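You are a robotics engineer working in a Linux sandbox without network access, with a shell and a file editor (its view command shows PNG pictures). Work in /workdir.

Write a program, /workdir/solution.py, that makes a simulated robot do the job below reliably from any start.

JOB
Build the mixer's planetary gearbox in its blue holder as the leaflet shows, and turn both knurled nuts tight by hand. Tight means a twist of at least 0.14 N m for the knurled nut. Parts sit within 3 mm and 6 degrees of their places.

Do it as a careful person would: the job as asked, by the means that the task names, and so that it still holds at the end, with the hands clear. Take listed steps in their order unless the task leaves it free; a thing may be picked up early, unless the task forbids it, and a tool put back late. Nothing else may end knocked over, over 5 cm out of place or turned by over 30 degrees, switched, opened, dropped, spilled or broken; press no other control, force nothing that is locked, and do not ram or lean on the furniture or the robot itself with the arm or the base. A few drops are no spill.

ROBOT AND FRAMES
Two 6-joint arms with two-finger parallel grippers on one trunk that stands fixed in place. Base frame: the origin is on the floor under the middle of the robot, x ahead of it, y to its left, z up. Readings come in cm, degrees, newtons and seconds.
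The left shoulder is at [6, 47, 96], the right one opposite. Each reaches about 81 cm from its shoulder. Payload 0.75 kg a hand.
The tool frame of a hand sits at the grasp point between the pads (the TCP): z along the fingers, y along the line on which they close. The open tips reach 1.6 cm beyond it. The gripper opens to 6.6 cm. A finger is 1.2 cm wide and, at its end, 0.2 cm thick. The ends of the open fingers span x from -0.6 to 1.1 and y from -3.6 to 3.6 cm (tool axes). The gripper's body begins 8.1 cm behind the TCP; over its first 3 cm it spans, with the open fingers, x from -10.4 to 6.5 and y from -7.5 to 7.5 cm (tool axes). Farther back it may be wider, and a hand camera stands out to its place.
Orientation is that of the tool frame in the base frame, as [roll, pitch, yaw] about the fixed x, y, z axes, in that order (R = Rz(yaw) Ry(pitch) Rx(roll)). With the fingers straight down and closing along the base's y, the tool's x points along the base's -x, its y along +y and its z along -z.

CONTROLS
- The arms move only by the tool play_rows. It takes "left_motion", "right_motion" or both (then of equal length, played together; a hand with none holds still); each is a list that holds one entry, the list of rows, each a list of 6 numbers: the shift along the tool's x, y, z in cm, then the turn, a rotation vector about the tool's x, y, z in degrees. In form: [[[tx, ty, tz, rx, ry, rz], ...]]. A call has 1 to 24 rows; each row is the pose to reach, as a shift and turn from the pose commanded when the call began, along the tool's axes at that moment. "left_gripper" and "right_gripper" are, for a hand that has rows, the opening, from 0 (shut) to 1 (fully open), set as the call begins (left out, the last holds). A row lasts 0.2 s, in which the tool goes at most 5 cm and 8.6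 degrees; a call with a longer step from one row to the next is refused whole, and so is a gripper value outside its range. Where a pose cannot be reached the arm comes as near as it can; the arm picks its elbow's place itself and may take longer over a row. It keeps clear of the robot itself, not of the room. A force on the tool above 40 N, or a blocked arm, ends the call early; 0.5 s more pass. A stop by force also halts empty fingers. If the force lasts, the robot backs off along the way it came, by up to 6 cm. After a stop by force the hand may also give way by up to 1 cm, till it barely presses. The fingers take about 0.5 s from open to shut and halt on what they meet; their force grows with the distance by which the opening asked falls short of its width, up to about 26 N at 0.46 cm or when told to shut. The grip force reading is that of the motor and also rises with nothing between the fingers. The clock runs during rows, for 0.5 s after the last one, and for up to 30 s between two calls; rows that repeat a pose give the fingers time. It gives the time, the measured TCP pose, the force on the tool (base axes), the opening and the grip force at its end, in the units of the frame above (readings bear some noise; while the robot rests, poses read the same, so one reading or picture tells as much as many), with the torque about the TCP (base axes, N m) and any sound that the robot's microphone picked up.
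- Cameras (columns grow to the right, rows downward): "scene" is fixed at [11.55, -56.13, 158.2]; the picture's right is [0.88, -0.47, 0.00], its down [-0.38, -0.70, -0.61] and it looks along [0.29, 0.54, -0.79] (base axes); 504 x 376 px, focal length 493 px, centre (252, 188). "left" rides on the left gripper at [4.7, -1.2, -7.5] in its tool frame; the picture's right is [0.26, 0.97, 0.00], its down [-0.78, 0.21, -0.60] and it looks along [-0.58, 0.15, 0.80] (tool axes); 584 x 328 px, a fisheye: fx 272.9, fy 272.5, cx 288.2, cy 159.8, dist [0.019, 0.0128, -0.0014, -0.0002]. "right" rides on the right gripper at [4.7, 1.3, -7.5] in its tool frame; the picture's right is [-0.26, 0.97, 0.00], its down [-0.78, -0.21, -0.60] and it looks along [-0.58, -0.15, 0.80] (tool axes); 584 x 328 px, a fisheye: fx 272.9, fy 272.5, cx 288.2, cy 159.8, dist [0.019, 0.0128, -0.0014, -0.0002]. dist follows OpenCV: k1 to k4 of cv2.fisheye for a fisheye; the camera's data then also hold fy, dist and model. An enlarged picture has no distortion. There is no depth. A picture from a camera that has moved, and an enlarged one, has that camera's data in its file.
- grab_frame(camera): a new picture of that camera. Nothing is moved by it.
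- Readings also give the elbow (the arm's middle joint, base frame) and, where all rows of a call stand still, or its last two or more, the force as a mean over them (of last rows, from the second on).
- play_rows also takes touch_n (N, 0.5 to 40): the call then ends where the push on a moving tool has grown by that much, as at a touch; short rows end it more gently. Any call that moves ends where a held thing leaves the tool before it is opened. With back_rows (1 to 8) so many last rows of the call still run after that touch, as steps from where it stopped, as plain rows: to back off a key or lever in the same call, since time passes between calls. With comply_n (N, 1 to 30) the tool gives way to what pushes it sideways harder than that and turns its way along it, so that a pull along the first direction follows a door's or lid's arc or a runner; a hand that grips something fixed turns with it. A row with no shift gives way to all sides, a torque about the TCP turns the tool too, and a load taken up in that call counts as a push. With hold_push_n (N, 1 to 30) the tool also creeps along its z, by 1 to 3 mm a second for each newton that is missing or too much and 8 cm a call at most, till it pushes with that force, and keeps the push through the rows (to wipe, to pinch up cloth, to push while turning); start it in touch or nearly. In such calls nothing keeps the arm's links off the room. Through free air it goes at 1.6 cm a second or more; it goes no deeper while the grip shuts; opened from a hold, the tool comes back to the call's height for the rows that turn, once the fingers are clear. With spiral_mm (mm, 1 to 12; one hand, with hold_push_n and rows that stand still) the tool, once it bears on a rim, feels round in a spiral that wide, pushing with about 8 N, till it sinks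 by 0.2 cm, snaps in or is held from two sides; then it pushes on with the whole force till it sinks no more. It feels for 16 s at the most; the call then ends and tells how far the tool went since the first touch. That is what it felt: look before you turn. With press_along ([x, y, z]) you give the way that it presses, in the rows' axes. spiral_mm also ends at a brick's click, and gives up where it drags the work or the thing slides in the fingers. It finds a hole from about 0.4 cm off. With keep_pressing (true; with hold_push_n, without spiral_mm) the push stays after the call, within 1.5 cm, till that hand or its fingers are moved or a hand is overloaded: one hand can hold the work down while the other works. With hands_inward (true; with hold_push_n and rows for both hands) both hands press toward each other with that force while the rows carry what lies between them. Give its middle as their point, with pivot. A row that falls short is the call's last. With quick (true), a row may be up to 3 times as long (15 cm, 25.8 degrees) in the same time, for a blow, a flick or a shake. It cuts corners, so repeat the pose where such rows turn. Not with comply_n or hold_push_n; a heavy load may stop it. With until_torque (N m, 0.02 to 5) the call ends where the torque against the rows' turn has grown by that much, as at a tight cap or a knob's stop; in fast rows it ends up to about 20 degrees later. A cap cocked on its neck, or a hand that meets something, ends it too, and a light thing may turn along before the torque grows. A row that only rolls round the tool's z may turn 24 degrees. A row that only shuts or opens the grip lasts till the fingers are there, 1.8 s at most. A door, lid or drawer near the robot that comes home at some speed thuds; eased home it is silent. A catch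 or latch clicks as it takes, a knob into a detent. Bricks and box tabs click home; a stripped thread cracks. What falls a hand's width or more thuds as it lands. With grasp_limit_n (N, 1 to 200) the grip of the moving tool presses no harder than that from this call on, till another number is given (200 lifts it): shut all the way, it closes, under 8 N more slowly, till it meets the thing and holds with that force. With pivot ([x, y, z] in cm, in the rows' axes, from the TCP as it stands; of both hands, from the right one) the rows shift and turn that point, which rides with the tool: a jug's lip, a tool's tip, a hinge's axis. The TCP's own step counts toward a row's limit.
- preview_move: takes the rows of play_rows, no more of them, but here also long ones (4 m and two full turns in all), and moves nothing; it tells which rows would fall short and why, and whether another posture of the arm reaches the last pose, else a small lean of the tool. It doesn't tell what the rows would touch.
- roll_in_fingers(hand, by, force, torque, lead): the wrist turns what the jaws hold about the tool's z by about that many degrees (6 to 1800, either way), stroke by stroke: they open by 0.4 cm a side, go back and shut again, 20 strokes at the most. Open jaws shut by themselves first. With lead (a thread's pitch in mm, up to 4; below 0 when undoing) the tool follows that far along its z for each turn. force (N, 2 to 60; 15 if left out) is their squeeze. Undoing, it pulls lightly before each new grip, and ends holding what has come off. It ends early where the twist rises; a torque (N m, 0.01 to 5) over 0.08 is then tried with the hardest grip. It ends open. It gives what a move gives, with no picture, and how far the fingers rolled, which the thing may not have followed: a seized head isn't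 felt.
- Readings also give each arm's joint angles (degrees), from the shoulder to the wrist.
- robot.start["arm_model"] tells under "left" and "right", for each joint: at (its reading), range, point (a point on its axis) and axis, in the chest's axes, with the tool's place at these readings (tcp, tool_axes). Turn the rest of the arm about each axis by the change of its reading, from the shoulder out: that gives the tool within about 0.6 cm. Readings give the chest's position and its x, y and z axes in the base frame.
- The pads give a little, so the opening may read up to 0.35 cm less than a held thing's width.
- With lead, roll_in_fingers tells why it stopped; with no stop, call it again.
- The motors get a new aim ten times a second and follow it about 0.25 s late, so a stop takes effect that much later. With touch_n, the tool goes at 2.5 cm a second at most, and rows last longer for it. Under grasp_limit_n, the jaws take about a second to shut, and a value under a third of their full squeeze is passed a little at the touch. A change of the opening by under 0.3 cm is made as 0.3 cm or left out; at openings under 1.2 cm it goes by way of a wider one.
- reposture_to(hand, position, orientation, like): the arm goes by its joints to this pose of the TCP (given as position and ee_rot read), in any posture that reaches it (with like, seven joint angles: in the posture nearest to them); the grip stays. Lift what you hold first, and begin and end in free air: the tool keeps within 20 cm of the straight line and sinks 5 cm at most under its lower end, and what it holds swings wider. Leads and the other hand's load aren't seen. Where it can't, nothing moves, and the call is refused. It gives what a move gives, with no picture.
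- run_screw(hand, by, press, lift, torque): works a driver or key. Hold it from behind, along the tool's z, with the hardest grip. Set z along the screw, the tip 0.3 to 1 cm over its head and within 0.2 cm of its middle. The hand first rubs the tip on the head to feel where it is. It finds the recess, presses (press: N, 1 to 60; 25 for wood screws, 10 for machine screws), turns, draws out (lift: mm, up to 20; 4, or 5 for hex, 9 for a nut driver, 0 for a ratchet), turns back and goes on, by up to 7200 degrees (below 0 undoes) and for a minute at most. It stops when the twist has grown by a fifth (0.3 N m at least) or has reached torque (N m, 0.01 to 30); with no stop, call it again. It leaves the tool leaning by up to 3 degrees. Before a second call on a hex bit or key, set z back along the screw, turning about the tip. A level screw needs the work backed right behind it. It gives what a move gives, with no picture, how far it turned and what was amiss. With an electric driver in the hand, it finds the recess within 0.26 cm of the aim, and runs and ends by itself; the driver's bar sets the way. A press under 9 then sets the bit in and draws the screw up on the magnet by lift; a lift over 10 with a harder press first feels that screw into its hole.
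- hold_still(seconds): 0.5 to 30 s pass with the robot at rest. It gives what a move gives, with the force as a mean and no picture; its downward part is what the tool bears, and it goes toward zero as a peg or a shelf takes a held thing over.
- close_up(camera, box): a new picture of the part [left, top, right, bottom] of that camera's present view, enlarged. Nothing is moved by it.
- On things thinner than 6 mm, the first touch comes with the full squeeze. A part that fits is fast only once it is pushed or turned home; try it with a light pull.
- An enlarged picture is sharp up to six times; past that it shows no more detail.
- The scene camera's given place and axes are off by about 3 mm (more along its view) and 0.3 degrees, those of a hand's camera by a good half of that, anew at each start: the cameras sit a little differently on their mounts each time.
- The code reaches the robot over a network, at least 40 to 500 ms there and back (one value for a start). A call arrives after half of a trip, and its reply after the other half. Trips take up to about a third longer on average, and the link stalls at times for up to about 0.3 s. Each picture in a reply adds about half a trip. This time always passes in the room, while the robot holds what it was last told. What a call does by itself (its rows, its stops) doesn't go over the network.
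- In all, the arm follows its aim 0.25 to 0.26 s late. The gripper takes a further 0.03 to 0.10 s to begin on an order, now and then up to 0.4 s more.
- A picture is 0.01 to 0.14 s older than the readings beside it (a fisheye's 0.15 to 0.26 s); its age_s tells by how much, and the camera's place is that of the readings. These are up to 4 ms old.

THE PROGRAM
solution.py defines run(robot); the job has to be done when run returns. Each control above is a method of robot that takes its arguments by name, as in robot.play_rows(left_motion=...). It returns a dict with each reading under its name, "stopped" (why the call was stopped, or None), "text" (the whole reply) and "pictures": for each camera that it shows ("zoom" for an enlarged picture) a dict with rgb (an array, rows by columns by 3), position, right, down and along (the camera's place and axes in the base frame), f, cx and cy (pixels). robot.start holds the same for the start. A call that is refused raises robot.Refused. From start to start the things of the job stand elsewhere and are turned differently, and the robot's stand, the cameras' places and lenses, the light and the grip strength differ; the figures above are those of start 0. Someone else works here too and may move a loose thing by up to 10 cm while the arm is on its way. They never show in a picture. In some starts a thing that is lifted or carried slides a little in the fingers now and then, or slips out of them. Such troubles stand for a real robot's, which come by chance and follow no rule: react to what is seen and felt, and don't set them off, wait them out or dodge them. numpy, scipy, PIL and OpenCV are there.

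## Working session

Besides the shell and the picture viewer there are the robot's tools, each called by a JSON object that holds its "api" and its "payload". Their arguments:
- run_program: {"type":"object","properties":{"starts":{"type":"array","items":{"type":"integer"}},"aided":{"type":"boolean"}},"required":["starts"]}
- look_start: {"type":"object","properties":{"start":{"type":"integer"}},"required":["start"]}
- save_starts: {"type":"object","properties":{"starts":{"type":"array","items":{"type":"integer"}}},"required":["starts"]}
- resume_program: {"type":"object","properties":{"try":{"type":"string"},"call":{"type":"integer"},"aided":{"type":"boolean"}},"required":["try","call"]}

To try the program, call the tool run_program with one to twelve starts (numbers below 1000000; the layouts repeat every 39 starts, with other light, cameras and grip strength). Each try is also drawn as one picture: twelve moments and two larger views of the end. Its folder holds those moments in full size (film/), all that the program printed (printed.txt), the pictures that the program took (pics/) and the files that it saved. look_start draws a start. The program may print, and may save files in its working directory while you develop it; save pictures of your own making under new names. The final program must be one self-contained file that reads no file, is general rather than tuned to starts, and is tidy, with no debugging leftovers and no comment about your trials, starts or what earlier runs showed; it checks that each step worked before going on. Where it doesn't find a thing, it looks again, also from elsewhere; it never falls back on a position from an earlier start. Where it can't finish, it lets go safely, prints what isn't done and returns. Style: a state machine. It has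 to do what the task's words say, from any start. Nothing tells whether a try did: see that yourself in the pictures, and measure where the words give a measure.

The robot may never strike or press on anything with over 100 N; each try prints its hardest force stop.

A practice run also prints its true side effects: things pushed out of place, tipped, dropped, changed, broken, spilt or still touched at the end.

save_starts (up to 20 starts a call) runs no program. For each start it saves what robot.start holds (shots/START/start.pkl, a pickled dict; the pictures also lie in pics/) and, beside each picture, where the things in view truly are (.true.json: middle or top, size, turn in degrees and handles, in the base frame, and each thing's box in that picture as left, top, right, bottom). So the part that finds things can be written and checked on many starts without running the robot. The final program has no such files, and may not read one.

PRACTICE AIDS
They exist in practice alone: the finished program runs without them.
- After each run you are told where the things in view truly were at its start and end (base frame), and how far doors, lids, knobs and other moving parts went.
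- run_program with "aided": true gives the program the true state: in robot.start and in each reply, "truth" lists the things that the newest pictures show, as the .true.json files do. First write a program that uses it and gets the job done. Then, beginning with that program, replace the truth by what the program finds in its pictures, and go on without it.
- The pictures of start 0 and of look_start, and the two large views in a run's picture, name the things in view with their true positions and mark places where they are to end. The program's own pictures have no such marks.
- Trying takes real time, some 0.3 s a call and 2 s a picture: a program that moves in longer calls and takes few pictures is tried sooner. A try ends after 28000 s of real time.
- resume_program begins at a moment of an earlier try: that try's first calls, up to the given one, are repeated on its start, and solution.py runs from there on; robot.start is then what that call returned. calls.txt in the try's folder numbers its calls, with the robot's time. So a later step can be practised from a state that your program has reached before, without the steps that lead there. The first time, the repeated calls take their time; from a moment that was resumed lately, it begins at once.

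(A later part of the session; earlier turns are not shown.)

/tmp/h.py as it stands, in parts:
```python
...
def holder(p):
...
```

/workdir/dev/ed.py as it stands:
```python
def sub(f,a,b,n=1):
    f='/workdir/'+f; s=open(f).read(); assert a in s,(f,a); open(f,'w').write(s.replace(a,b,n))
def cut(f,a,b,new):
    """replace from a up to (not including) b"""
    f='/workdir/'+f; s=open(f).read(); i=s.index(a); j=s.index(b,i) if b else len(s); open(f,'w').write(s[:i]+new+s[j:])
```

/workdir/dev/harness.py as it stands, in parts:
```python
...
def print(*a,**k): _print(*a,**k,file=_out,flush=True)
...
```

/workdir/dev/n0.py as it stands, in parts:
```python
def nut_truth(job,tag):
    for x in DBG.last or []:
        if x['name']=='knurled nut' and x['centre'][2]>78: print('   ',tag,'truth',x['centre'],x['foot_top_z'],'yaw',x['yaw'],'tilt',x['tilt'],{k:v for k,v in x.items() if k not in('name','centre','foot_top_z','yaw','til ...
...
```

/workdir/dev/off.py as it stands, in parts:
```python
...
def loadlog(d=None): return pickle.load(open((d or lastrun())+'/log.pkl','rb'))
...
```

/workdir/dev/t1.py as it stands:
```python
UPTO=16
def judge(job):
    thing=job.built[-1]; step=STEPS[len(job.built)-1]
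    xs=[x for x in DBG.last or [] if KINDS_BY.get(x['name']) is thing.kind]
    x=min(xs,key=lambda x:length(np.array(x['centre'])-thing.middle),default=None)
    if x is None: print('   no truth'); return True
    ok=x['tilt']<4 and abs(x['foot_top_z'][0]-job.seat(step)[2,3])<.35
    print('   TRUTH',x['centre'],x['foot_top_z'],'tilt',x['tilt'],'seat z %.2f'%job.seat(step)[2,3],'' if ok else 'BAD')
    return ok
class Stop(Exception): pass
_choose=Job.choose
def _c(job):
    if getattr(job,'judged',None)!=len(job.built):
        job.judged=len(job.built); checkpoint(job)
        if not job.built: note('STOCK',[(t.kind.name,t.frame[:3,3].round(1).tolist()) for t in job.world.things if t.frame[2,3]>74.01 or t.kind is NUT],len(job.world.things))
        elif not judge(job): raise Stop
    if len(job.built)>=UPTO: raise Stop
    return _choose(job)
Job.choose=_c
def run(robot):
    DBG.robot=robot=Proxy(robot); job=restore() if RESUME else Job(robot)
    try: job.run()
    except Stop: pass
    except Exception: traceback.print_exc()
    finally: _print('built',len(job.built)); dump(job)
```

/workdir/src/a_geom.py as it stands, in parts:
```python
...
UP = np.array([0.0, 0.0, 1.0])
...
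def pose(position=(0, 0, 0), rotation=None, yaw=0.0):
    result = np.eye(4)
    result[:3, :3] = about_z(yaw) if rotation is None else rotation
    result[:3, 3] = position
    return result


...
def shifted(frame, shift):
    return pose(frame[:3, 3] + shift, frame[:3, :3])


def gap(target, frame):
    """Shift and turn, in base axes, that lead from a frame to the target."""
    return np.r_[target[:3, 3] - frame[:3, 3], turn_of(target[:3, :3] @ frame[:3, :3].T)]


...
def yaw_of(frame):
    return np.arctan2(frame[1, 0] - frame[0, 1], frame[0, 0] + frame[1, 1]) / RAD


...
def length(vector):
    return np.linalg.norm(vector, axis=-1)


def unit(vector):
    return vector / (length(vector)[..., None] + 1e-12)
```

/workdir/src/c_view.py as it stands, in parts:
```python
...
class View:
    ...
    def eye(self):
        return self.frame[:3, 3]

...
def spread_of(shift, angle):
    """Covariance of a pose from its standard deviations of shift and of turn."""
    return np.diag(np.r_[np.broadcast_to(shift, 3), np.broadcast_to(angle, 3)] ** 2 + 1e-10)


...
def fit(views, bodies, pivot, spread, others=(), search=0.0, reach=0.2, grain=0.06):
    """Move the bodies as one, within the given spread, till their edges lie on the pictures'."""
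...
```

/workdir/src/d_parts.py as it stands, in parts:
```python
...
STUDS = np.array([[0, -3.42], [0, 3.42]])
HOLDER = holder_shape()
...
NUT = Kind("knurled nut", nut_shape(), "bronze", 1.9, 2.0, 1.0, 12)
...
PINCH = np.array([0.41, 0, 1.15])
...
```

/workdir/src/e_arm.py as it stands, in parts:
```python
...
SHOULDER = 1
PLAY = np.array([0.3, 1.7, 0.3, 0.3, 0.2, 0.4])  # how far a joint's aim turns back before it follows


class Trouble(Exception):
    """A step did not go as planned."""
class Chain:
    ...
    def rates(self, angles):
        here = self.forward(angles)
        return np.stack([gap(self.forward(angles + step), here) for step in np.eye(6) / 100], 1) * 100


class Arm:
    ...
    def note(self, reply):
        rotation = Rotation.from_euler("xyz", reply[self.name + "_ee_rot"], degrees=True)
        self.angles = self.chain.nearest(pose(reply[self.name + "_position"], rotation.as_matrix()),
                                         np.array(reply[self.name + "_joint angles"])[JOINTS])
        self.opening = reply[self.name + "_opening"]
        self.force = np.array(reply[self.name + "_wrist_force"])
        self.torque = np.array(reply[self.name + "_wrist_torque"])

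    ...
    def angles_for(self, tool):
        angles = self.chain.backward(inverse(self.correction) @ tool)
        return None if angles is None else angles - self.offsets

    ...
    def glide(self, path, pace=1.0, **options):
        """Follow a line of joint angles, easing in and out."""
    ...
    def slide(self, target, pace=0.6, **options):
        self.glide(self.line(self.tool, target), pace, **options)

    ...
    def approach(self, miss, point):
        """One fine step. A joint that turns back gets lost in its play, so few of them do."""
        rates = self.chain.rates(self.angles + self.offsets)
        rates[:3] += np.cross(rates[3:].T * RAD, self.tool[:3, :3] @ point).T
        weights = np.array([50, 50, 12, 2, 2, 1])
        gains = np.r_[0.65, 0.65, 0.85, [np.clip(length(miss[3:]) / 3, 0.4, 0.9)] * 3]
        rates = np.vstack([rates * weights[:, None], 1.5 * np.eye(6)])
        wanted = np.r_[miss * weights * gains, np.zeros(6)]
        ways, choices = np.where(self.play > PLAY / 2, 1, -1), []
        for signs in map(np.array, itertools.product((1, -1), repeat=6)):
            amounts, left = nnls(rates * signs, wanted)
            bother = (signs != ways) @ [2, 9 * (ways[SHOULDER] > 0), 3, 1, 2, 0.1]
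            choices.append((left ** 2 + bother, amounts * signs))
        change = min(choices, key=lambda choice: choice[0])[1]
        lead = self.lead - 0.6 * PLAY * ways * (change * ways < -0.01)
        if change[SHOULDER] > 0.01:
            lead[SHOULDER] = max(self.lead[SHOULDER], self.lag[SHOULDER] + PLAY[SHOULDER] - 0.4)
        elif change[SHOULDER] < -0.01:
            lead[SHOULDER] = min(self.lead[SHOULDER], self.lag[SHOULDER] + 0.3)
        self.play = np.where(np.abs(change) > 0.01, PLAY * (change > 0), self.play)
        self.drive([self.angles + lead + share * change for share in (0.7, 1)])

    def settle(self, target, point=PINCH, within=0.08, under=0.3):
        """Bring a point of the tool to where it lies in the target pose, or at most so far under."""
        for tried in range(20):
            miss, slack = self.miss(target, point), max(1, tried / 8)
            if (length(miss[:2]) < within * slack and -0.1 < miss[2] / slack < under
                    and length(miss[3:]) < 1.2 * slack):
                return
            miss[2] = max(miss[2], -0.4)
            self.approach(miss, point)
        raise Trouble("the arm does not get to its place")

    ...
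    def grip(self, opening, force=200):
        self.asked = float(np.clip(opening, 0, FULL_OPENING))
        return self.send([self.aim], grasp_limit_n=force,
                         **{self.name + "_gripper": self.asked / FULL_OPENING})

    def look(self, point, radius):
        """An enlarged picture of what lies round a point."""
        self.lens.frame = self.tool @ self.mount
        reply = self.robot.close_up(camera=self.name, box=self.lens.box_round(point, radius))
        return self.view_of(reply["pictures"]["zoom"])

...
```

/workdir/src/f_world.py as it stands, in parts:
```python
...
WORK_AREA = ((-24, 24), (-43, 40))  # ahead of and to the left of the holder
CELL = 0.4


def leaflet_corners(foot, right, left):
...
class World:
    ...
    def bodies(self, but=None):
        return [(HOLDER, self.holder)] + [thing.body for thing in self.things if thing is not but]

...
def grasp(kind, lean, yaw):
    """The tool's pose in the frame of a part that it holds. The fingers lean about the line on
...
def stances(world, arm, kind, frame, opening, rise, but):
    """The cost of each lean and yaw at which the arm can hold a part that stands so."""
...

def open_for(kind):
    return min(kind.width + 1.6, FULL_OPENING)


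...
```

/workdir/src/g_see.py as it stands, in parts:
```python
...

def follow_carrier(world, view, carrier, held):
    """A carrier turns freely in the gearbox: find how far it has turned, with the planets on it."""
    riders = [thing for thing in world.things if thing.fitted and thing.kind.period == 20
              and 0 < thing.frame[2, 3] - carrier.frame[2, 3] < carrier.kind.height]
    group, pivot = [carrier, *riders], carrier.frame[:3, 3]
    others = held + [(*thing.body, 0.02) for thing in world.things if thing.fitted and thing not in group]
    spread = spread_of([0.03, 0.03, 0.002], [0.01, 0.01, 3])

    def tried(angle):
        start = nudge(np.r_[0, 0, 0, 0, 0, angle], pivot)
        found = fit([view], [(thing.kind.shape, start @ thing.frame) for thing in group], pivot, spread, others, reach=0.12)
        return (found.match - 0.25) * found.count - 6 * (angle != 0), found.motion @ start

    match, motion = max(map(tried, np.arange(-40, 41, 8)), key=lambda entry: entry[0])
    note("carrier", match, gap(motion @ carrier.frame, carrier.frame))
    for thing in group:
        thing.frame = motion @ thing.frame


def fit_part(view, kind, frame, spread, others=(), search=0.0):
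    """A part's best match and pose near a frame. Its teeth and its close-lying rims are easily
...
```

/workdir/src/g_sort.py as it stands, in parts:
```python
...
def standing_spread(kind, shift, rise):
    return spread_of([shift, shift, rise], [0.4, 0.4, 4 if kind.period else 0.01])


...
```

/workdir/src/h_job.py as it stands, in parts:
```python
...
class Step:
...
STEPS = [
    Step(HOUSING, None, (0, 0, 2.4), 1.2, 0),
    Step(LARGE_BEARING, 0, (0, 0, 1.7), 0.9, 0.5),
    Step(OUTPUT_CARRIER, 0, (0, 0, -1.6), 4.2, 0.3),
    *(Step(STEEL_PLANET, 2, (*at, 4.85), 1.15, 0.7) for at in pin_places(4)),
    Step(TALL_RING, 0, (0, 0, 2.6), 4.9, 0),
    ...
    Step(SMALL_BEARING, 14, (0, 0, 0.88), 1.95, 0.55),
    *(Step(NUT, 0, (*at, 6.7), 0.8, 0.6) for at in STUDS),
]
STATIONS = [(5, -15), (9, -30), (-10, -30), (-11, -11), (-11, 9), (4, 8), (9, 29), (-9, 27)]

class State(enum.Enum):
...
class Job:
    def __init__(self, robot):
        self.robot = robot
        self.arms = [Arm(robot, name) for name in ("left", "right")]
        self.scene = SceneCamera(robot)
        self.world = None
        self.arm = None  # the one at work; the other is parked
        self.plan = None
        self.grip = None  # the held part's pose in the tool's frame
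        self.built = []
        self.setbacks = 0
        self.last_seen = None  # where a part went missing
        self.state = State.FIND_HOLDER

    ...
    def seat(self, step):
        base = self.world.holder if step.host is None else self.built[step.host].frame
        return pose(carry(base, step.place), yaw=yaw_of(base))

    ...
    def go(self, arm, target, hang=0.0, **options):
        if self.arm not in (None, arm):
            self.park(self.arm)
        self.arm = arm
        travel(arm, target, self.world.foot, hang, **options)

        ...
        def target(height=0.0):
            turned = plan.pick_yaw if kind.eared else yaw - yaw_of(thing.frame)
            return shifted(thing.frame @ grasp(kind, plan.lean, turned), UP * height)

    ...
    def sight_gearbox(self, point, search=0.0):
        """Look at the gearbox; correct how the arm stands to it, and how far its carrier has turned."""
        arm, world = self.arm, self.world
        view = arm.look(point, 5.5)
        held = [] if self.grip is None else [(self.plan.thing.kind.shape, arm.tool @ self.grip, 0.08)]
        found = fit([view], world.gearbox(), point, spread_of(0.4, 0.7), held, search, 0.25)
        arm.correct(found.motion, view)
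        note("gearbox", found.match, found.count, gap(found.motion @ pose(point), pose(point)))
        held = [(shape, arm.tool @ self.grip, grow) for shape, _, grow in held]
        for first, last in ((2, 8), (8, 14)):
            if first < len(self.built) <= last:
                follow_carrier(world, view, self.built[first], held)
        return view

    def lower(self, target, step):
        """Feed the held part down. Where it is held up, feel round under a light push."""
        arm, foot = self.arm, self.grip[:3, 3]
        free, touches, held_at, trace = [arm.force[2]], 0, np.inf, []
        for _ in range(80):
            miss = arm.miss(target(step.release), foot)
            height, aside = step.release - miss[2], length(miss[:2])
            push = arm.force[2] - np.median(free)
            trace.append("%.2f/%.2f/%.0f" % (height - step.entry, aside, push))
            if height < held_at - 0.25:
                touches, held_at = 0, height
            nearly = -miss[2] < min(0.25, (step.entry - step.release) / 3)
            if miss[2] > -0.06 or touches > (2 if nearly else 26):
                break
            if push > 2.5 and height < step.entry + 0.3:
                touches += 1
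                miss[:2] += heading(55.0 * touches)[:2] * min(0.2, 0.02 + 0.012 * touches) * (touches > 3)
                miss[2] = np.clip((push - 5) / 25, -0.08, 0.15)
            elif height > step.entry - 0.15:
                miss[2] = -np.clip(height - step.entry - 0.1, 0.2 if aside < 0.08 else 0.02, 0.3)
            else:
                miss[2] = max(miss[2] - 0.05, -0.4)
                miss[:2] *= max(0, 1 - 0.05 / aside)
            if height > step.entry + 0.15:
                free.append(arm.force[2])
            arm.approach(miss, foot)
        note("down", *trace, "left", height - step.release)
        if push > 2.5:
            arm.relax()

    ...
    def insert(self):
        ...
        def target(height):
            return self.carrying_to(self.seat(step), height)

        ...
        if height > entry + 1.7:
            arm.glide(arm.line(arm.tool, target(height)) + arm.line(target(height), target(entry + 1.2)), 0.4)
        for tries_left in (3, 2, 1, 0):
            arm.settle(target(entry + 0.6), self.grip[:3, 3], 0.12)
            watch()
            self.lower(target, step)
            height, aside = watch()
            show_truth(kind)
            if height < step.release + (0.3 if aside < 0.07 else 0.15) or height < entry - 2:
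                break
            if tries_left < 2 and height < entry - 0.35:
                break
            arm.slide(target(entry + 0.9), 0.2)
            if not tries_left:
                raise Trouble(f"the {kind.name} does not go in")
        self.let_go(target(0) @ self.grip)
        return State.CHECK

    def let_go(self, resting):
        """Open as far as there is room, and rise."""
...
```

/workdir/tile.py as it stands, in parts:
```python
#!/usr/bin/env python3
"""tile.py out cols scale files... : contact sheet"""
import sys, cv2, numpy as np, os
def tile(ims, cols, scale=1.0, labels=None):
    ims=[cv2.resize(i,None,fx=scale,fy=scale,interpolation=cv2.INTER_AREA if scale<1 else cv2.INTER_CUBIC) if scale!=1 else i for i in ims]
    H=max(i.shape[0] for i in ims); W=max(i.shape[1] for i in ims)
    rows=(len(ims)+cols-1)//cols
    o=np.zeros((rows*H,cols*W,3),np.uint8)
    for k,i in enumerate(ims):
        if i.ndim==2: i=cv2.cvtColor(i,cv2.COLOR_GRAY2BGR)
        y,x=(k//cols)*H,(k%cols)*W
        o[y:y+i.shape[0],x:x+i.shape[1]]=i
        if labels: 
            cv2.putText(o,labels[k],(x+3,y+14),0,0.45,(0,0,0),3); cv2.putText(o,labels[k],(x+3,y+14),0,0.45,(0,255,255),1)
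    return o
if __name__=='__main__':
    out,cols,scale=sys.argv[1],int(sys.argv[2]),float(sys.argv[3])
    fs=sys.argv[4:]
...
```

```bash
cd /workdir; cp -r src /tmp/src_bak1; cat > /tmp/e.py <<'E'
exec(open('/workdir/dev/ed.py').read())
f='src/e_arm.py'
sub(f,"""        rates = np.vstack([rates * weights[:, None], 1.5 * np.eye(6)])
        wanted""","""        weighted = np.vstack([rates * weights[:, None], 1.5 * np.eye(6)])
        wanted""")
sub(f,"nnls(rates * signs, wanted)","nnls(weighted * signs, wanted)")
sub(f,"""        lead = self.lead - 0.6 * PLAY * ways * (change * ways < -0.01)
""","""        lead = self.lead - 0.6 * PLAY * ways * (change * ways < -0.01)
        sideways = rates[:2] @ lead
        if length(sideways) > SIDE_LEAD:
            lead -= np.linalg.solve(rates, np.r_[sideways - SIDE_LEAD * unit(sideways), np.zeros(4)])
""")
sub(f,"""before it follows
""","""before it follows
SIDE_LEAD = 0.8  # how far the aim may lie beside a tool that is held up
""")
cut(f,"        for tried in range(20):","        raise Trouble(\"the arm does not get","""        for tried in range(24):
            miss, slack = self.miss(target, point), max(1, tried / 8)
            if (length(miss[:2]) < within * slack and -0.1 < miss[2] / slack < under
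                    and length(miss[3:]) < 1.2 * slack):
                return
            if tried % 7 == 4 and length(miss[3:]) > 1.5 * slack:  # fine steps mend no tilt
                self.slide(shifted(target, UP * 0.6), 0.3)
            else:
                self.approach(np.r_[miss[:2], max(miss[2], -0.4), miss[3:]], point)
""")
f='src/f_world.py'
sub(f,"def open_for(kind):",'''def plan_strokes(world, arms, nut, seat):
    """The arm, the lean and the yaws of a long and easy clockwise stroke round a nut."""
    plans = []
    for arm in arms:
        costs = stances(world, arm, NUT, seat, ROUND_NUT, 3, nut)
        for (lean, first), span in itertools.product(costs, range(30, 121, 10)):
            worst = max(costs.get((lean, yaw % 360), np.inf) for yaw in range(first - span, first + 1, 10))
            plans.append((300 / span + worst + ((lean - 10) / 50) ** 2, arm, lean, first, first - span))
    cost, *plan = min(plans, key=lambda plan: plan[0], default=[np.inf])
    if cost == np.inf:
        raise Trouble("there is no room to turn the nut")
    return plan


def open_for(kind):''')
sub(f,"CELL = 0.4\n","CELL = 0.4\nROUND_NUT = 3.2  # the opening between two strokes\n")
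f='src/g_see.py'
sub(f,"def follow_carrier(",'''def follow_gearbox(world, view, held):
    """The gearbox has some play in its holder: find how it sits there."""
    parts = [thing for thing in world.things if thing.fitted]
    found = fit([view], [thing.body for thing in parts], world.holder[:3, 3],
                spread_of([0.03, 0.03, 0.002], [0.01, 0.01, 1]), [*held, (HOLDER, world.holder, 0)], reach=0.15)
    note("  sits", found.match, gap(found.motion @ parts[0].frame, world.holder)[[0, 1, 5]])
    for thing in parts:
        thing.frame = found.motion @ thing.frame


def follow_carrier(''')
f='src/h_job.py'
sub(f,"*(Step(NUT, 0, (*at, 6.7), 0.8, 0.6) for at in STUDS),","*(Step(NUT, 0, (*at, 6.8), 0.72, 0.5) for at in STUDS),")
sub(f,"STATIONS = ","PITCH = 0.08\nTIGHT = 0.14  # N m\nSTATIONS = ")
sub(f,"CHECK, RECOVER, \\\n        GIVE_UP, FINISH, END = range(13)","CHECK, SCREW, \\\n        RECOVER, GIVE_UP, FINISH, END = range(14)")
sub(f,"""        for first, last in ((2, 8), (8, 14)):""","""        if self.built:
            follow_gearbox(world, view, held)
        for first, last in ((2, 8), (8, 14)):""")
sub(f,"""        for _ in range(80):
            miss = arm.miss(target(step.release), foot)""","""        for count in range(80):
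            miss = arm.miss(target(step.release), foot)""")
sub(f,"touches > (2 if nearly else 26)","touches > (2 if nearly else 4 if step.kind is NUT else 26)")
sub(f,"0.2 if aside < 0.08 else 0.02","0.2 if aside < 0.08 + count / 300 else 0.02")
sub(f,"""            if tries_left < 2 and height < entry - 0.35:
                break
""","""            if tries_left < 2 and height < entry - 0.35:
                break
""")
sub(f,"""            if height < step.release + (0.3 if aside < 0.07 else 0.15) or height < entry - 2:
                break
""","""            if kind is NUT:
                if height < entry + 0.1 and aside < 0.15 - 0.02 * tries_left:
                    break
            elif height < step.release + (0.3 if aside < 0.07 else 0.15) or height < entry - 2:
                break
""")
sub(f,"self.let_go(target(0) @ self.grip)","self.let_go(target(step.release if kind is NUT else 0) @ self.grip)")
sub(f,"""        self.setbacks = 0
        return State.CHOOSE
""",'''        self.setbacks, self.turned = 0, 0
        return State.SCREW if kind is NUT else State.CHOOSE

    def screw(self):
        """Turn the nut down in strokes, and on while the fingers slip, till it is tight."""
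        nut, step = self.built[-1], STEPS[len(self.built) - 1]
        arm, lean, first, last = plan_strokes(self.world, self.arms, nut, self.seat(step))
        note("strokes", arm.name, lean, first, last)

        def tool(yaw, height=0.0):
            height += max(0, step.release - PITCH * self.turned / 360)
            return shifted(self.seat(step) @ grasp(NUT, lean, yaw), UP * height)

        def stroke(start, end):
            arm.glide([arm.angles_for(tool(yaw)) for yaw in np.linspace(start, end, 16)[1:]])

        def watch(search=0.0):
            view = self.sight_gearbox(self.seat(step)[:3, 3] + UP, search)
            others = [(*body, 0.02) for body in self.world.bodies(nut)]
            match, frame = fit_part(view, NUT, nut.frame, standing_spread(NUT, 0.05, 0.3), others)
            note("nut", match, gap(frame, self.seat(step)), self.turned)
            nut_truth(self, "")
            if match < 0.4:
                raise Trouble("the nut is not on its stud")
            nut.frame = pose([*self.seat(step)[:2, 3], frame[2, 3]], yaw=yaw_of(frame))
            return frame[2, 3] - self.seat(step)[2, 3]

        arm.correction = np.eye(4)
        self.go(arm, tool(first, 3), **{arm.name + "_gripper": 1.0})
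        watch(1.0)
        arm.grip(ROUND_NUT)
        arm.slide(tool(first, 1.3), 0.4)
        watch()
        twists, hard = [], []
        while len(hard) < (6 if max(hard, default=0) >= TIGHT else 12):
            if self.turned > 12 * 360:
                raise Trouble("the nut does not get tight")
            if twists:
                stroke(last, first)
            if len(twists) % 5 == 2:
                watch()
            arm.settle(tool(first), within=0.15 if twists else 0.08, under=0.2)
            arm.grip(0, 200 if twists else 12)
            if abs(arm.opening + 0.1 - NUT.width) > 0.3:
                raise Trouble("the fingers did not shut on the nut")
            stroke(first, last)
            twists.append(arm.torque[2])
            note("stroke", self.turned, arm.torque, arm.force, arm.opening, arm.miss(tool(last), PINCH))
            arm.grip(ROUND_NUT)
            self.turned += first - last
            rise = twists[-1] - np.percentile(twists, 35)
            if self.turned > 5 * 360 and rise > 0.07:
                hard.append(rise)
        arm.slide(tool(last, 3), 0.3)
        note("tight", np.array(hard))
        if watch() > 0.3:
            raise Trouble("the nut has not come down")
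        return State.CHOOSE
''')
sub(f,"        self.setbacks = 0\n        self.last_seen","        self.turned = 0  # by how much the latest nut has been turned\n        self.setbacks = 0\n        self.last_seen")
E
python3 /tmp/e.py; sed -i 's/^UPTO=16/UPTO=19/' dev/t1.py; R=026_start2:995 ./mk harness n0 t1; sed -n 1,12p runs/026_start2/calls.txt | cut -c1-100
```

```text
1 0.1 s grab_frame
2 0.5 s close_up
3 4.8 s play_rows
4 8.7 s play_rows
5 13.5 s play_rows
6 13.8 s close_up
7 14.2 s close_up
8 17.1 s play_rows
9 17.3 s close_up
10 22.1 s play_rows
11 22.3 s close_up
12 26.3 s play_rows
```

```bash
cd /workdir; cat > /tmp/e.py <<'E'
exec(open('/workdir/dev/ed.py').read())
f='src/h_job.py'
sub(f,"""            view = self.sight_gearbox(self.seat(step)[:3, 3] + UP, search)
            others""","""            self.sight_gearbox(self.seat(step)[:3, 3] + UP, search)
            view = arm.look(nut.middle, 2.2)
            others""")
E
python3 /tmp/e.py; R=026_start1:970 ./mk harness n0 t1
```

```text
(no output)
```

{"api": "resume_program", "payload": {"try": "026_start1", "call": 970, "aided": true}}

```text
start 1: the program ran to its end; ended at 2139 s after 438 calls; force stops 0; side effects: none; picture: runs/036_start1/film.png
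truly, at the start (base frame, cm): gearbox housing middle [35.1, 2.9, 77.8], turned -102.0 degrees; large ball bearing middle [44.6, 24.8, 74.4], turned -134.0 degrees; output carrier middle [37.1, -40.6, 77.0], turned 153.0 degrees; black planet carrier middle [48.2, -28.5, 77.3], turned -90.0 degrees; motor pinion middle [51.2, -4.5, 75.9], turned 167.0 degrees; steel planet gear middle [29.9, -7.4, 74.6], turned -117.0 degrees; steel planet gear middle [36.7, -24.3, 74.6], turned 77.0 degrees; steel planet gear middle [39.8, -32.7, 74.6], turned -87.0 degrees; steel planet gear middle [26.6, -16.4, 74.6], turned -68.0 degrees; bronze planet gear middle [36.6, -7.6, 74.5], turned 61.0 degrees; bronze planet gear middle [34.7, -11.9, 74.5], turned -2.0 degrees; bronze planet gear middle [43.7, -13.8, 74.5], turned 20.0 degrees; tall black ring gear middle [32.6, 23.1, 75.0], turned -164.0 degrees; short bronze ring gear middle [40.2, 13.6, 74.7], turned -173.0 degrees; gearbox end cover middle [53.7, 24.8, 74.8], turned 125.0 degrees; small ball bearing middle [58.0, -35.4, 74.4], turned 52.0 degrees
truly, at the end (base frame, cm): gearbox housing middle [45.1, -4.5, 80.2], turned -92.0 degrees; motor pinion middle [45.1, -4.6, 83.3], turned -63.0 degrees; tall black ring gear middle [45.1, -4.5, 80.0], turned -92.0 degrees; short bronze ring gear middle [45.1, -4.5, 81.7], turned 88.0 degrees; gearbox end cover middle [45.1, -4.5, 83.2], turned 88.0 degrees; small ball bearing middle [45.1, -4.6, 83.7], turned 127.0 degrees; knurled nut middle [45.0, -7.9, 84.2], turned 180.0 degrees; knurled nut middle [45.2, -1.1, 84.2], turned 158.0 degrees; hammer nose barrel middle [36.6, 55.0, 80.4], turned -90.0 degrees; orange ring middle [25.6, 43.5, 74.7], turned -90.0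 degrees; cracked buffer ring middle [36.6, 43.5, 74.7], turned -90.0 degrees; black end plate middle [33.1, -53.0, 74.6], turned -90.0 degrees; motor cylinder middle [42.1, -52.5, 76.0], turned -90.0 degrees; yellow scrap tray middle [47.1, 43.0, 75.5], turned -90.0 degrees; grey grip sleeve middle [36.6, 67.0, 76.5], turned -90.0 degrees; bronze stop ring middle [25.6, 66.5, 74.4], turned -90.0 degrees
built 18
real 1403 s, cpu 21 s, calls 1408
```

```bash
cd /workdir; cut -c1-260 runs/036_start1/notes.txt | grep -v "gearbox 0"
```

```text
970: == knurled nut right -15 0 30 0.30
973: locate knurled nut 0.74 [-0.21  0.16  0.21 -0.06 -0.12  2.56]
976: locate knurled nut 0.65 [ 0.    0.05  0.02 -0.01 -0.15  0.1 ]
994: opening 1.89 [ 0.01 -0.02 -0.08  0.53 -0.05 -1.  ]
997: grip 0.72 [ 0.07  0.03  0.02  0.01 -0.   -0.1 ]
1000:   sits 0.71 [ -0.69  -1.26 -98.77]
1000: grip 0.58 [-0.01 -0.   -0.01 -0.   -0.02 -0.02]
1000: seen [ 0.22  0.13 -1.87  0.69 -0.66 -0.33] over entry 1.15
1004:   sits 0.82 [ -0.7   -1.26 -99.1 ]
1004: grip 0.59 [-0.    0.   -0.01  0.   -0.02 -0.05]
1004: seen [ 0.01 -0.19 -1.39  0.2  -0.09 -0.71] over entry 0.67
1018: down 0.67/0.19/0 0.25/0.13/2 0.25/0.14/3 0.25/0.13/4 0.25/0.14/2 0.24/0.13/1 0.24/0.12/1 0.16/0.07/2 0.15/0.10/2 0.14/0.14/2 0.14/0.15/3 0.14/0.11/2 0.14/0.11/4 0.14/0.04/4 0.13/0.04/5 left 0.35
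1020:   sits 0.83 [ -0.68  -1.27 -98.08]
1020: grip 0.60 [ 0.   -0.01 -0.02 -0.01 -0.02  3.1 ]
1020: seen [-0.12 -0.01 -0.81  0.09 -0.34  0.67] over entry 0.09
   truth [47.6, -14.9, 74.9] [74.0, 75.9] yaw -88.0 tilt 0
   truth [45.0, -0.9, 84.6] [83.7, 85.6] yaw -146.0 tilt 1
1022:   sits 0.82 [ -0.67  -1.27 -97.82]
1022: grip 0.58 [-0.01  0.   -0.02  0.01 -0.03  0.72]
1022: seen [ 0.09 -0.14 -1.18  1.15 -0.1   0.08] over entry 0.46
1030: down 0.46/0.16/0 0.19/0.23/7 0.18/0.15/2 0.15/0.21/7 0.15/0.19/7 0.13/0.18/2 0.04/0.11/7 0.04/0.10/7 0.04/0.10/7 left 0.26
1032:   sits 0.80 [ -0.64  -1.27 -96.39]
1032: grip 0.57 [ 0.01  0.   -0.   -0.02 -0.    0.79]
1032: seen [-0.13 -0.09 -0.85  0.98  0.46  1.05] over entry 0.13
   truth [47.6, -14.9, 74.9] [74.0, 75.9] yaw -88.0 tilt 0
   truth [45.0, -0.9, 84.7] [83.6, 85.7] yaw -145.0 tilt 4
1038:   sits 0.82 [ -0.64  -1.26 -96.67]
1038: grip 0.63 [-0.01 -0.   -0.   -0.03 -0.    0.22]
1038: seen [-0.01 -0.19 -1.26  0.64 -0.4  -0.23] over entry 0.54
1051: down 0.54/0.19/0 0.14/0.22/-1 0.13/0.22/-1 0.11/0.20/1 0.10/0.19/3 0.07/0.21/2 0.07/0.21/0 0.07/0.21/1 0.05/0.15/3 0.06/0.14/2 0.03/0.16/4 0.02/0.13/5 0.05/0.01/3 0.05/0.02/4 left 0.27
1053:   sits 0.83 [ -0.64  -1.26 -96.4 ]
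1053: grip 0.57 [ 0.01  0.   -0.01 -0.02 -0.04  1.72]
1053: seen [-0.08 -0.1  -0.76  0.02 -1.68 -0.75] over entry 0.04
   truth [47.6, -14.9, 74.9] [74.0, 75.9] yaw -88.0 tilt 0
   truth [44.9, -0.9, 84.6] [83.7, 85.6] yaw -141.0 tilt 2
1058:   sits 0.65 [ -0.64  -1.26 -96.48]
1058: placed 0.61 [ 0.06  0.05  0.3  -0.05  0.06 12.73]
1058: strokes left 30 180 70
1063:   sits 0.62 [ -0.64  -1.26 -96.46]
1064: nut 0.67 [-0.03  0.04  0.55 -0.02 -0.22 60.19] 0
     truth [45.0, -1.1, 84.7] [83.7, 85.6] yaw -141.0 tilt 0 {}
1067:   sits 0.61 [ -0.64  -1.26 -96.47]
1068: nut 0.66 [ 0.06  0.02  0.56 -0.04 -0.57 59.83] 0
     truth [45.0, -1.1, 84.7] [83.7, 85.6] yaw -141.0 tilt 0 {}
1076: stroke 0 [-0.02 -0.2   0.06] [-7.1  7.7 -0.2] 1.93 [-0.24 -0.39  0.28 -0.41 -0.02 -0.5 ]
1081: stroke 110 [-0.1  -0.26  0.08] [-5.7  6.  -1.3] 1.85 [-0.35 -0.28 -0.04 -0.09  0.34 -0.54]
1084:   sits 0.61 [ -0.63  -1.26 -96.3 ]
1085: nut 0.60 [-0.06 -0.01  0.54  0.02  0.51 65.23] 220
     truth [45.0, -1.1, 84.6] [83.7, 85.6] yaw -2.0 tilt 0 {}
1091: stroke 220 [-0.12 -0.14  0.1 ] [-7.7  9.   0.5] 1.89 [-0.38 -0.26  0.02 -0.07 -0.01 -0.53]
1097: stroke 330 [-0.15 -0.21  0.09] [-7.8  8.   0.8] 1.85 [-0.42 -0.28 -0.04 -0.08 -0.01 -0.63]
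1102: stroke 440 [-0.07 -0.15  0.1 ] [-7.  10.   0.8] 1.89 [-0.54 -0.39  0.   -0.24  0.13 -0.68]
1107: stroke 550 [ 0.01 -0.19  0.12] [-4.3  6.2  1.4] 1.85 [-0.41 -0.31  0.02  0.07  0.12 -0.75]
1113: stroke 660 [-0.03 -0.27  0.08] [-7.  8.  0.] 1.89 [-0.33 -0.24 -0.01  0.08  0.05 -0.19]
1116:   sits 0.54 [ -0.64  -1.25 -97.06]
1117: nut 0.61 [-0.03 -0.01  0.39 -0.06  0.54 66.73] 770
     truth [45.0, -1.1, 84.5] [83.6, 85.5] yaw 167.0 tilt 0 {}
1120: stroke 770 [-0.14 -0.15  0.09] [-7.8  8.4  0.4] 1.85 [-0.39 -0.28 -0.02 -0.06 -0.08 -0.56]
1125: stroke 880 [-0.02 -0.28  0.08] [-7.4  8.5  0.7] 1.85 [-0.52 -0.3  -0.02  0.1   0.06 -0.56]
1130: stroke 990 [-0.08 -0.21  0.07] [-6.3  9.  -0.8] 1.85 [-0.42 -0.3   0.07 -0.17 -0.05 -0.76]
1135: stroke 1100 [-0.13 -0.31  0.12] [-6.5  8.1  0. ] 1.85 [-0.43 -0.35  0.01 -0.02  0.01 -0.41]
1141: stroke 1210 [-0.08 -0.29  0.06] [-6.2  8.4 -0.1] 1.89 [-0.35 -0.18 -0.02 -0.03  0.01 -0.41]
1144:   sits 0.56 [ -0.65  -1.24 -97.27]
1145: nut 0.63 [-0.03 -0.04  0.28  0.07  0.3  70.96] 1320
     truth [45.0, -1.1, 84.4] [83.4, 85.3] yaw -20.0 tilt 0 {}
1148: stroke 1320 [-0.13 -0.28  0.06] [-6.4  8.4 -0.2] 1.85 [-0.44 -0.29  0.05 -0.14  0.02 -0.79]
1153: stroke 1430 [-0.06 -0.32  0.11] [-6.6  7.4 -1.2] 1.89 [-0.41 -0.25 -0.03  0.1   0.05 -0.44]
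1160: stroke 1540 [-0.14 -0.27  0.13] [-5.5  7.  -0.9] 1.85 [-0.43 -0.28  0.05 -0.02  0.07 -0.85]
1166: stroke 1650 [-0.08 -0.33  0.1 ] [-7.2  9.3  0.3] 1.85 [-0.42 -0.3   0.03 -0.15 -0.05 -0.44]
1172: stroke 1760 [ 0.03 -0.17  0.09] [-4.3  4.  -0.4] 1.89 [-0.35 -0.25  0.01  0.05  0.24 -0.66]
1175:   sits 0.60 [ -0.65  -1.25 -97.08]
1176: nut 0.66 [ 0.11  0.07  0.21 -0.06 -1.18 71.25] 1870
     truth [45.0, -1.1, 84.3] [83.3, 85.2] yaw 162.0 tilt 0 {}
1181: stroke 1870 [-0.09 -0.34  0.14] [-8.2  8.1  0.3] 1.85 [-0.53 -0.39  0.04 -0.4   0.51 -0.29]
1191: stroke 1980 [-0.06 -0.25  0.09] [-5.3  7.3  0.3] 1.89 [-0.5  -0.3  -0.04  0.17  0.31 -0.6 ]
1197: stroke 2090 [-0.14 -0.18  0.18] [-6.9  9.4  2.1] 1.85 [-0.74 -0.37 -0.02  0.03 -0.09 -0.94]
1202: stroke 2200 [-0.01 -0.2   0.27] [-7.   8.4 -0.5] 1.89 [-0.81 -0.58  0.03 -0.37 -0.25 -1.7 ]
1208: stroke 2310 [-0.03 -0.22  0.29] [-4.9  8.   1.1] 1.89 [-0.78 -0.51 -0.03 -0.29 -0.   -1.65]
1211:   sits 0.57 [ -0.64  -1.25 -97.03]
1212: nut 0.66 [ 0.15  0.01  0.11 -0.9  -1.58 74.69] 2420
     truth [45.0, -1.0, 84.2] [83.2, 85.1] yaw 166.0 tilt 0 {}
1217: stroke 2420 [-0.07 -0.21  0.28] [-5.9  8.5  0.4] 1.89 [-0.79 -0.45 -0.05  0.08 -0.28 -1.78]
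1224: stroke 2530 [-0.07 -0.31  0.25] [-4.6  6.5  0.1] 1.89 [-0.73 -0.42  0.01  0.03  0.2  -1.34]
1230: stroke 2640 [-0.06 -0.21  0.3 ] [-5.6  7.8  1. ] 1.85 [-0.73 -0.5  -0.    0.06 -0.08 -1.28]
1232: tight [0.09 0.18 0.2  0.19 0.16 0.21]
1233:   sits 0.55 [ -0.65  -1.25 -97.22]
1234: nut 0.10 [-0.03  0.18  0.43  0.17  0.28 76.62] 2750
     truth [45.0, -1.1, 84.2] [83.2, 85.1] yaw 160.0 tilt 0 {}
screw: the nut is not on its stud
   TRUTH [45.0, -1.1, 84.2] [83.2, 85.1] tilt 0 seat z 83.21 
1236: == knurled nut right -10 240 0 0.26
1240: locate knurled nut 0.73 [-0.28  0.09  0.14 -0.06  0.35  9.27]
1243: locate knurled nut 0.68 [ 0.03 -0.02  0.1  -0.07  0.33  0.04]
1253: opening 1.85 [-0.01 -0.06  0.05 -0.95 -0.12  0.57]
1256: grip 0.63 [-0.01 -0.08 -0.03 -0.08 -0.09 -0.16]
1260:   sits 0.72 [ -0.65  -1.25 -97.28]
1260: grip 0.66 [-0.01 -0.   -0.02 -0.04  0.02  0.12]
1260: seen [-0.06  0.03 -2.2   0.94  0.09 -1.15] over entry 1.48
1276:   sits 0.75 [ -0.65  -1.25 -97.36]
1276: grip 0.62 [-0.   -0.   -0.01 -0.02  0.02 -0.1 ]
1276: seen [-0.06 -0.18 -1.28  1.92 -0.38  1.  ] over entry 0.56
1290: down 0.56/0.19/0 0.53/0.03/1 0.39/0.06/1 0.06/0.11/0 0.06/0.11/0 0.07/0.11/0 0.07/0.08/3 0.08/0.12/4 0.08/0.13/3 0.05/0.16/2 0.06/0.15/2 0.06/0.14/1 0.06/0.16/4 0.05/0.20/6 0.06/0.18/1 left 0.28
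1291:   sits 0.77 [ -0.65  -1.25 -97.33]
1291: grip 0.67 [-0.   -0.   -0.01 -0.01 -0.01 -0.41]
1291: seen [-0.04 -0.02 -0.75  1.28 -1.6   2.49] over entry 0.03
   truth [45.2, -7.8, 84.7] [83.7, 85.6] yaw -148.0 tilt 0
   truth [45.0, -1.0, 84.2] [83.2, 85.1] yaw 161.0 tilt 0
1296:   sits 0.68 [ -0.65  -1.25 -97.28]
1296: placed 0.61 [0.05 0.04 0.34 0.17 0.36 8.78]
1296: strokes right 10 290 170
1298:   sits 0.68 [ -0.65  -1.25 -97.28]
1299: nut 0.68 [  0.01  -0.06   0.75   0.28  -0.34 138.77] 0
     truth [45.2, -7.8, 84.7] [83.7, 85.6] yaw -148.0 tilt 0 {}
     truth [45.0, -1.0, 84.2] [83.2, 85.1] yaw 161.0 tilt 0 {}
1302:   sits 0.67 [ -0.65  -1.25 -97.3 ]
1303: nut 0.67 [ -0.     0.01   0.77   0.15  -0.34 150.44] 0
     truth [45.2, -7.8, 84.7] [83.7, 85.6] yaw -148.0 tilt 0 {}
     truth [45.0, -1.0, 84.2] [83.2, 85.1] yaw 161.0 tilt 0 {}
1317: stroke 0 [ 0.15 -0.07  0.03] [-3.3 -3.6  0. ] 1.93 [ 0.13 -0.03  0.05 -0.09 -0.13 -0.41]
1322: stroke 120 [ 0.11 -0.14  0.03] [-8.3 -7.8  0.1] 1.85 [ 0.13 -0.02  0.06 -0.15  0.08 -0.54]
1325:   sits 0.63 [ -0.65  -1.24 -97.31]
1326: nut 0.72 [  0.01  -0.01   0.73  -0.2   -0.02 151.38] 240
     truth [45.2, -7.8, 84.6] [83.7, 85.6] yaw -26.0 tilt 0 {}
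     truth [45.0, -1.0, 84.2] [83.2, 85.1] yaw 162.0 tilt 0 {}
1329: stroke 240 [ 0.03 -0.07  0.02] [-7.4 -8.8  1.4] 1.89 [ 0.12  0.06 -0.02 -0.03  0.13 -0.45]
1333: stroke 360 [-0.01 -0.13  0.06] [-7.9 -9.1  0.2] 1.85 [ 0.11  0.02  0.11  0.11 -0.19 -0.21]
1337: stroke 480 [-0.05 -0.04  0.09] [ -9.  -10.3   2.6] 1.85 [ 0.03  0.12 -0.04  0.29  0.18 -0.61]
1341: stroke 600 [ 0.11 -0.13  0.07] [-8.9 -9.   0.3] 1.89 [ 0.08  0.04  0.05  0.2  -0.31 -0.38]
1345: stroke 720 [ 0.   -0.08  0.07] [-9.4 -9.   1.4] 1.85 [ 0.07  0.02  0.07  0.14  0.   -0.22]
1348:   sits 0.58 [ -0.65  -1.24 -97.28]
1349: nut 0.73 [  0.02  -0.04   0.52   0.38  -1.2  153.28] 840
     truth [45.2, -7.8, 84.5] [83.5, 85.4] yaw 95.0 tilt 0 {}
     truth [45.0, -1.1, 84.2] [83.2, 85.1] yaw 162.0 tilt 0 {}
1352: stroke 840 [ 0.24 -0.09  0.03] [-9.3 -9.3  0.3] 1.85 [ 0.04  0.04  0.1   0.2  -0.38  0.07]
1356: stroke 960 [ 0.13 -0.07  0.08] [-9.2 -9.7  1.1] 1.89 [-0.02  0.07 -0.04  0.14 -0.26 -0.24]
1360: stroke 1080 [ 0.15 -0.04  0.03] [-7.3 -8.4  0.3] 1.85 [-0.06  0.11  0.01 -0.09  0.27 -0.12]
1364: stroke 1200 [ 0.25 -0.19  0.04] [-8.  -9.6 -0.1] 1.85 [-0.04  0.11  0.13  0.04 -0.15  0.02]
1368: stroke 1320 [ 0.18 -0.01  0.06] [ -9.4 -10.2   0.9] 1.89 [-0.12  0.11  0.    0.17 -0.16 -0.35]
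1371:   sits 0.61 [ -0.65  -1.24 -97.23]
1372: nut 0.73 [ -0.01   0.01   0.41   0.29  -0.57 159.45] 1440
     truth [45.2, -7.9, 84.4] [83.4, 85.3] yaw -150.0 tilt 0 {}
     truth [45.0, -1.1, 84.2] [83.2, 85.1] yaw 162.0 tilt 0 {}
1375: stroke 1440 [ 0.21 -0.08  0.02] [ -9.8 -10.9   1.8] 1.89 [-0.01 -0.04 -0.1   0.1  -0.05 -0.06]
1379: stroke 1560 [ 0.15 -0.07  0.05] [-8.2 -9.1  0.6] 1.85 [ 0.1  -0.03 -0.01 -0.04  0.27 -0.33]
1383: stroke 1680 [ 0.16 -0.02  0.03] [-8.7 -8.4  0.1] 1.89 [ 0.12 -0.1   0.06  0.03  0.06 -0.4 ]
1387: stroke 1800 [ 0.11 -0.14  0.04] [-7.8 -7.4  0.8] 1.89 [ 0.18 -0.07 -0.   -0.18 -0.01 -0.53]
1391: stroke 1920 [ 0.1  -0.05  0.06] [-9.1 -8.9  1.1] 1.85 [ 0.06 -0.09 -0.03  0.2  -0.07 -0.25]
1394:   sits 0.59 [ -0.65  -1.24 -97.23]
1395: nut 0.73 [  0.01   0.01   0.34  -0.25   0.35 159.28] 2040
     truth [45.2, -7.8, 84.2] [83.3, 85.2] yaw -30.0 tilt 0 {}
     truth [45.0, -1.1, 84.2] [83.2, 85.1] yaw 162.0 tilt 0 {}
1400: stroke 2040 [ 0.23 -0.11  0.11] [-10.   -8.6  -0.2] 1.85 [ 0.13 -0.   -0.02  0.39  0.03 -0.89]
1404: !! play_rows ['stopped in row 21 (right hand): the held thing left the tool; the commanded pose is now the measured one']
screw: stopped in row 21 (right hand): the held thing left the tool; the commanded pose is now the measured one
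   TRUTH [45.0, -7.9, 84.2] [83.2, 85.1] tilt 0 seat z 83.21 
```

```bash
cd /workdir; cat > /tmp/x.py <<'E'
exec(open('/workdir/dev/lib.py').read())
import re
d='runs/036_start1'; L=loadlog(d); R={l['n']:l for l in L if 'name' in l}
for l in open(d+'/notes.txt'):
    m=re.match(r'(\d+): stroke (\d+)',l)
    if m:
        n=int(m.group(1)); a='left' if n<1240 else 'right'
        print(m.group(2),[R[k]['r'][a+'_wrist_torque'][2] for k in (n,n+1)], R[n]['r'][a+'_finger_force'],end=' | ')
print()
for n in range(1400,1409): 
    r=R[n]['r']; print(n,R[n]['name'],len(R[n]['args'].get('right_motion',[[]])[0]),r['right_position'],r['right_ee_rot'],r['right_opening'],r['right_wrist_torque'])
E
python3 /tmp/x.py; python3 tile.py v/a.png 3 0.62 runs/036_start1/dbg_{1058,1064,1068,1212,1234,1303}.jpg
```

```text
0 [0.06, 0.1] 10.9 | 110 [0.08, 0.06] 28.2 | 220 [0.1, 0.08] 28.0 | 330 [0.09, 0.05] 28.8 | 440 [0.1, 0.06] 27.5 | 550 [0.12, 0.07] 27.6 | 660 [0.08, 0.05] 27.9 | 770 [0.09, 0.08] 28.3 | 880 [0.08, -0.01] 28.5 | 990 [0.07, 0.09] 27.6 | 1100 [0.12, 0.08] 28.3 | 1210 [0.06, 0.07] 28.0 | 1320 [0.06, 0.06] 28.1 | 1430 [0.11, 0.06] 28.2 | 1540 [0.13, 0.05] 27.8 | 1650 [0.1, 0.06] 28.2 | 1760 [0.09, 0.07] 28.1 | 1870 [0.14, -0.06] 28.2 | 1980 [0.09, 0.04] 28.1 | 2090 [0.18, 0.0] 27.3 | 2200 [0.27, 0.04] 27.9 | 2310 [0.29, -0.02] 27.9 | 2420 [0.28, 0.04] 27.9 | 2530 [0.25, 0.1] 27.8 | 2640 [0.3, 0.09] 27.9 | 0 [0.03, 0.02] 10.7 | 120 [0.03, 0.02] 28.0 | 240 [0.02, 0.01] 28.0 | 360 [0.06, 0.05] 27.9 | 480 [0.09, -0.02] 28.1 | 600 [0.07, -0.06] 28.0 | 720 [0.07, 0.05] 28.3 | 840 [0.03, -0.01] 28.0 | 960 [0.08, -0.02] 28.1 | 1080 [0.03, 0.0] 28.0 | 1200 [0.04, -0.02] 28.4 | 1320 [0.06, 0.0] 27.9 | 1440 [0.02, -0.06] 27.7 | 1560 [0.05, 0.0] 28.3 | 1680 [0.03, -0.01] 28.1 | 1800 [0.04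, -0.01] 28.2 | 1920 [0.06, -0.03] 27.6 | 2040 [0.11, 0.08] 28.0 | 
1400 play_rows 24 [45.87, -8.68, 85.93] [179.5, 6.4, 169.4] 1.85 [0.23, -0.11, 0.11]
1401 play_rows 1 [45.85, -8.65, 85.93] [179.3, 6.3, 168.6] 3.18 [-0.02, -0.04, 0.08]
1402 play_rows 24 [45.65, -8.12, 86.17] [176.6, 12.7, -71.6] 3.18 [0.09, -0.2, -0.01]
1403 play_rows 1 [45.62, -8.13, 86.17] [176.5, 12.8, -71.6] 1.89 [-0.08, -0.02, 0.01]
1404 play_rows 24 [46.38, -8.78, 85.93] [178.0, 6.6, 179.3] 0.0 [-0.06, -0.02, 0.02]
1405 play_rows 1 [46.45, -8.8, 85.95] [178.0, 6.8, 179.4] 0.0 [-0.1, 0.18, -0.03]
1406 play_rows 1 [46.52, -8.87, 85.94] [177.9, 6.8, 179.2] 0.8 [-0.06, -0.04, -0.01]
1407 play_rows 11 [46.52, -9.0, 90.99] [177.5, 7.1, 179.3] 0.8 [0.13, -0.17, 0.01]
1408 play_rows 20 [29.32, -46.83, 104.62] [176.7, -0.3, 176.5] 0.8 [-0.07, -0.23, -0.01]
```

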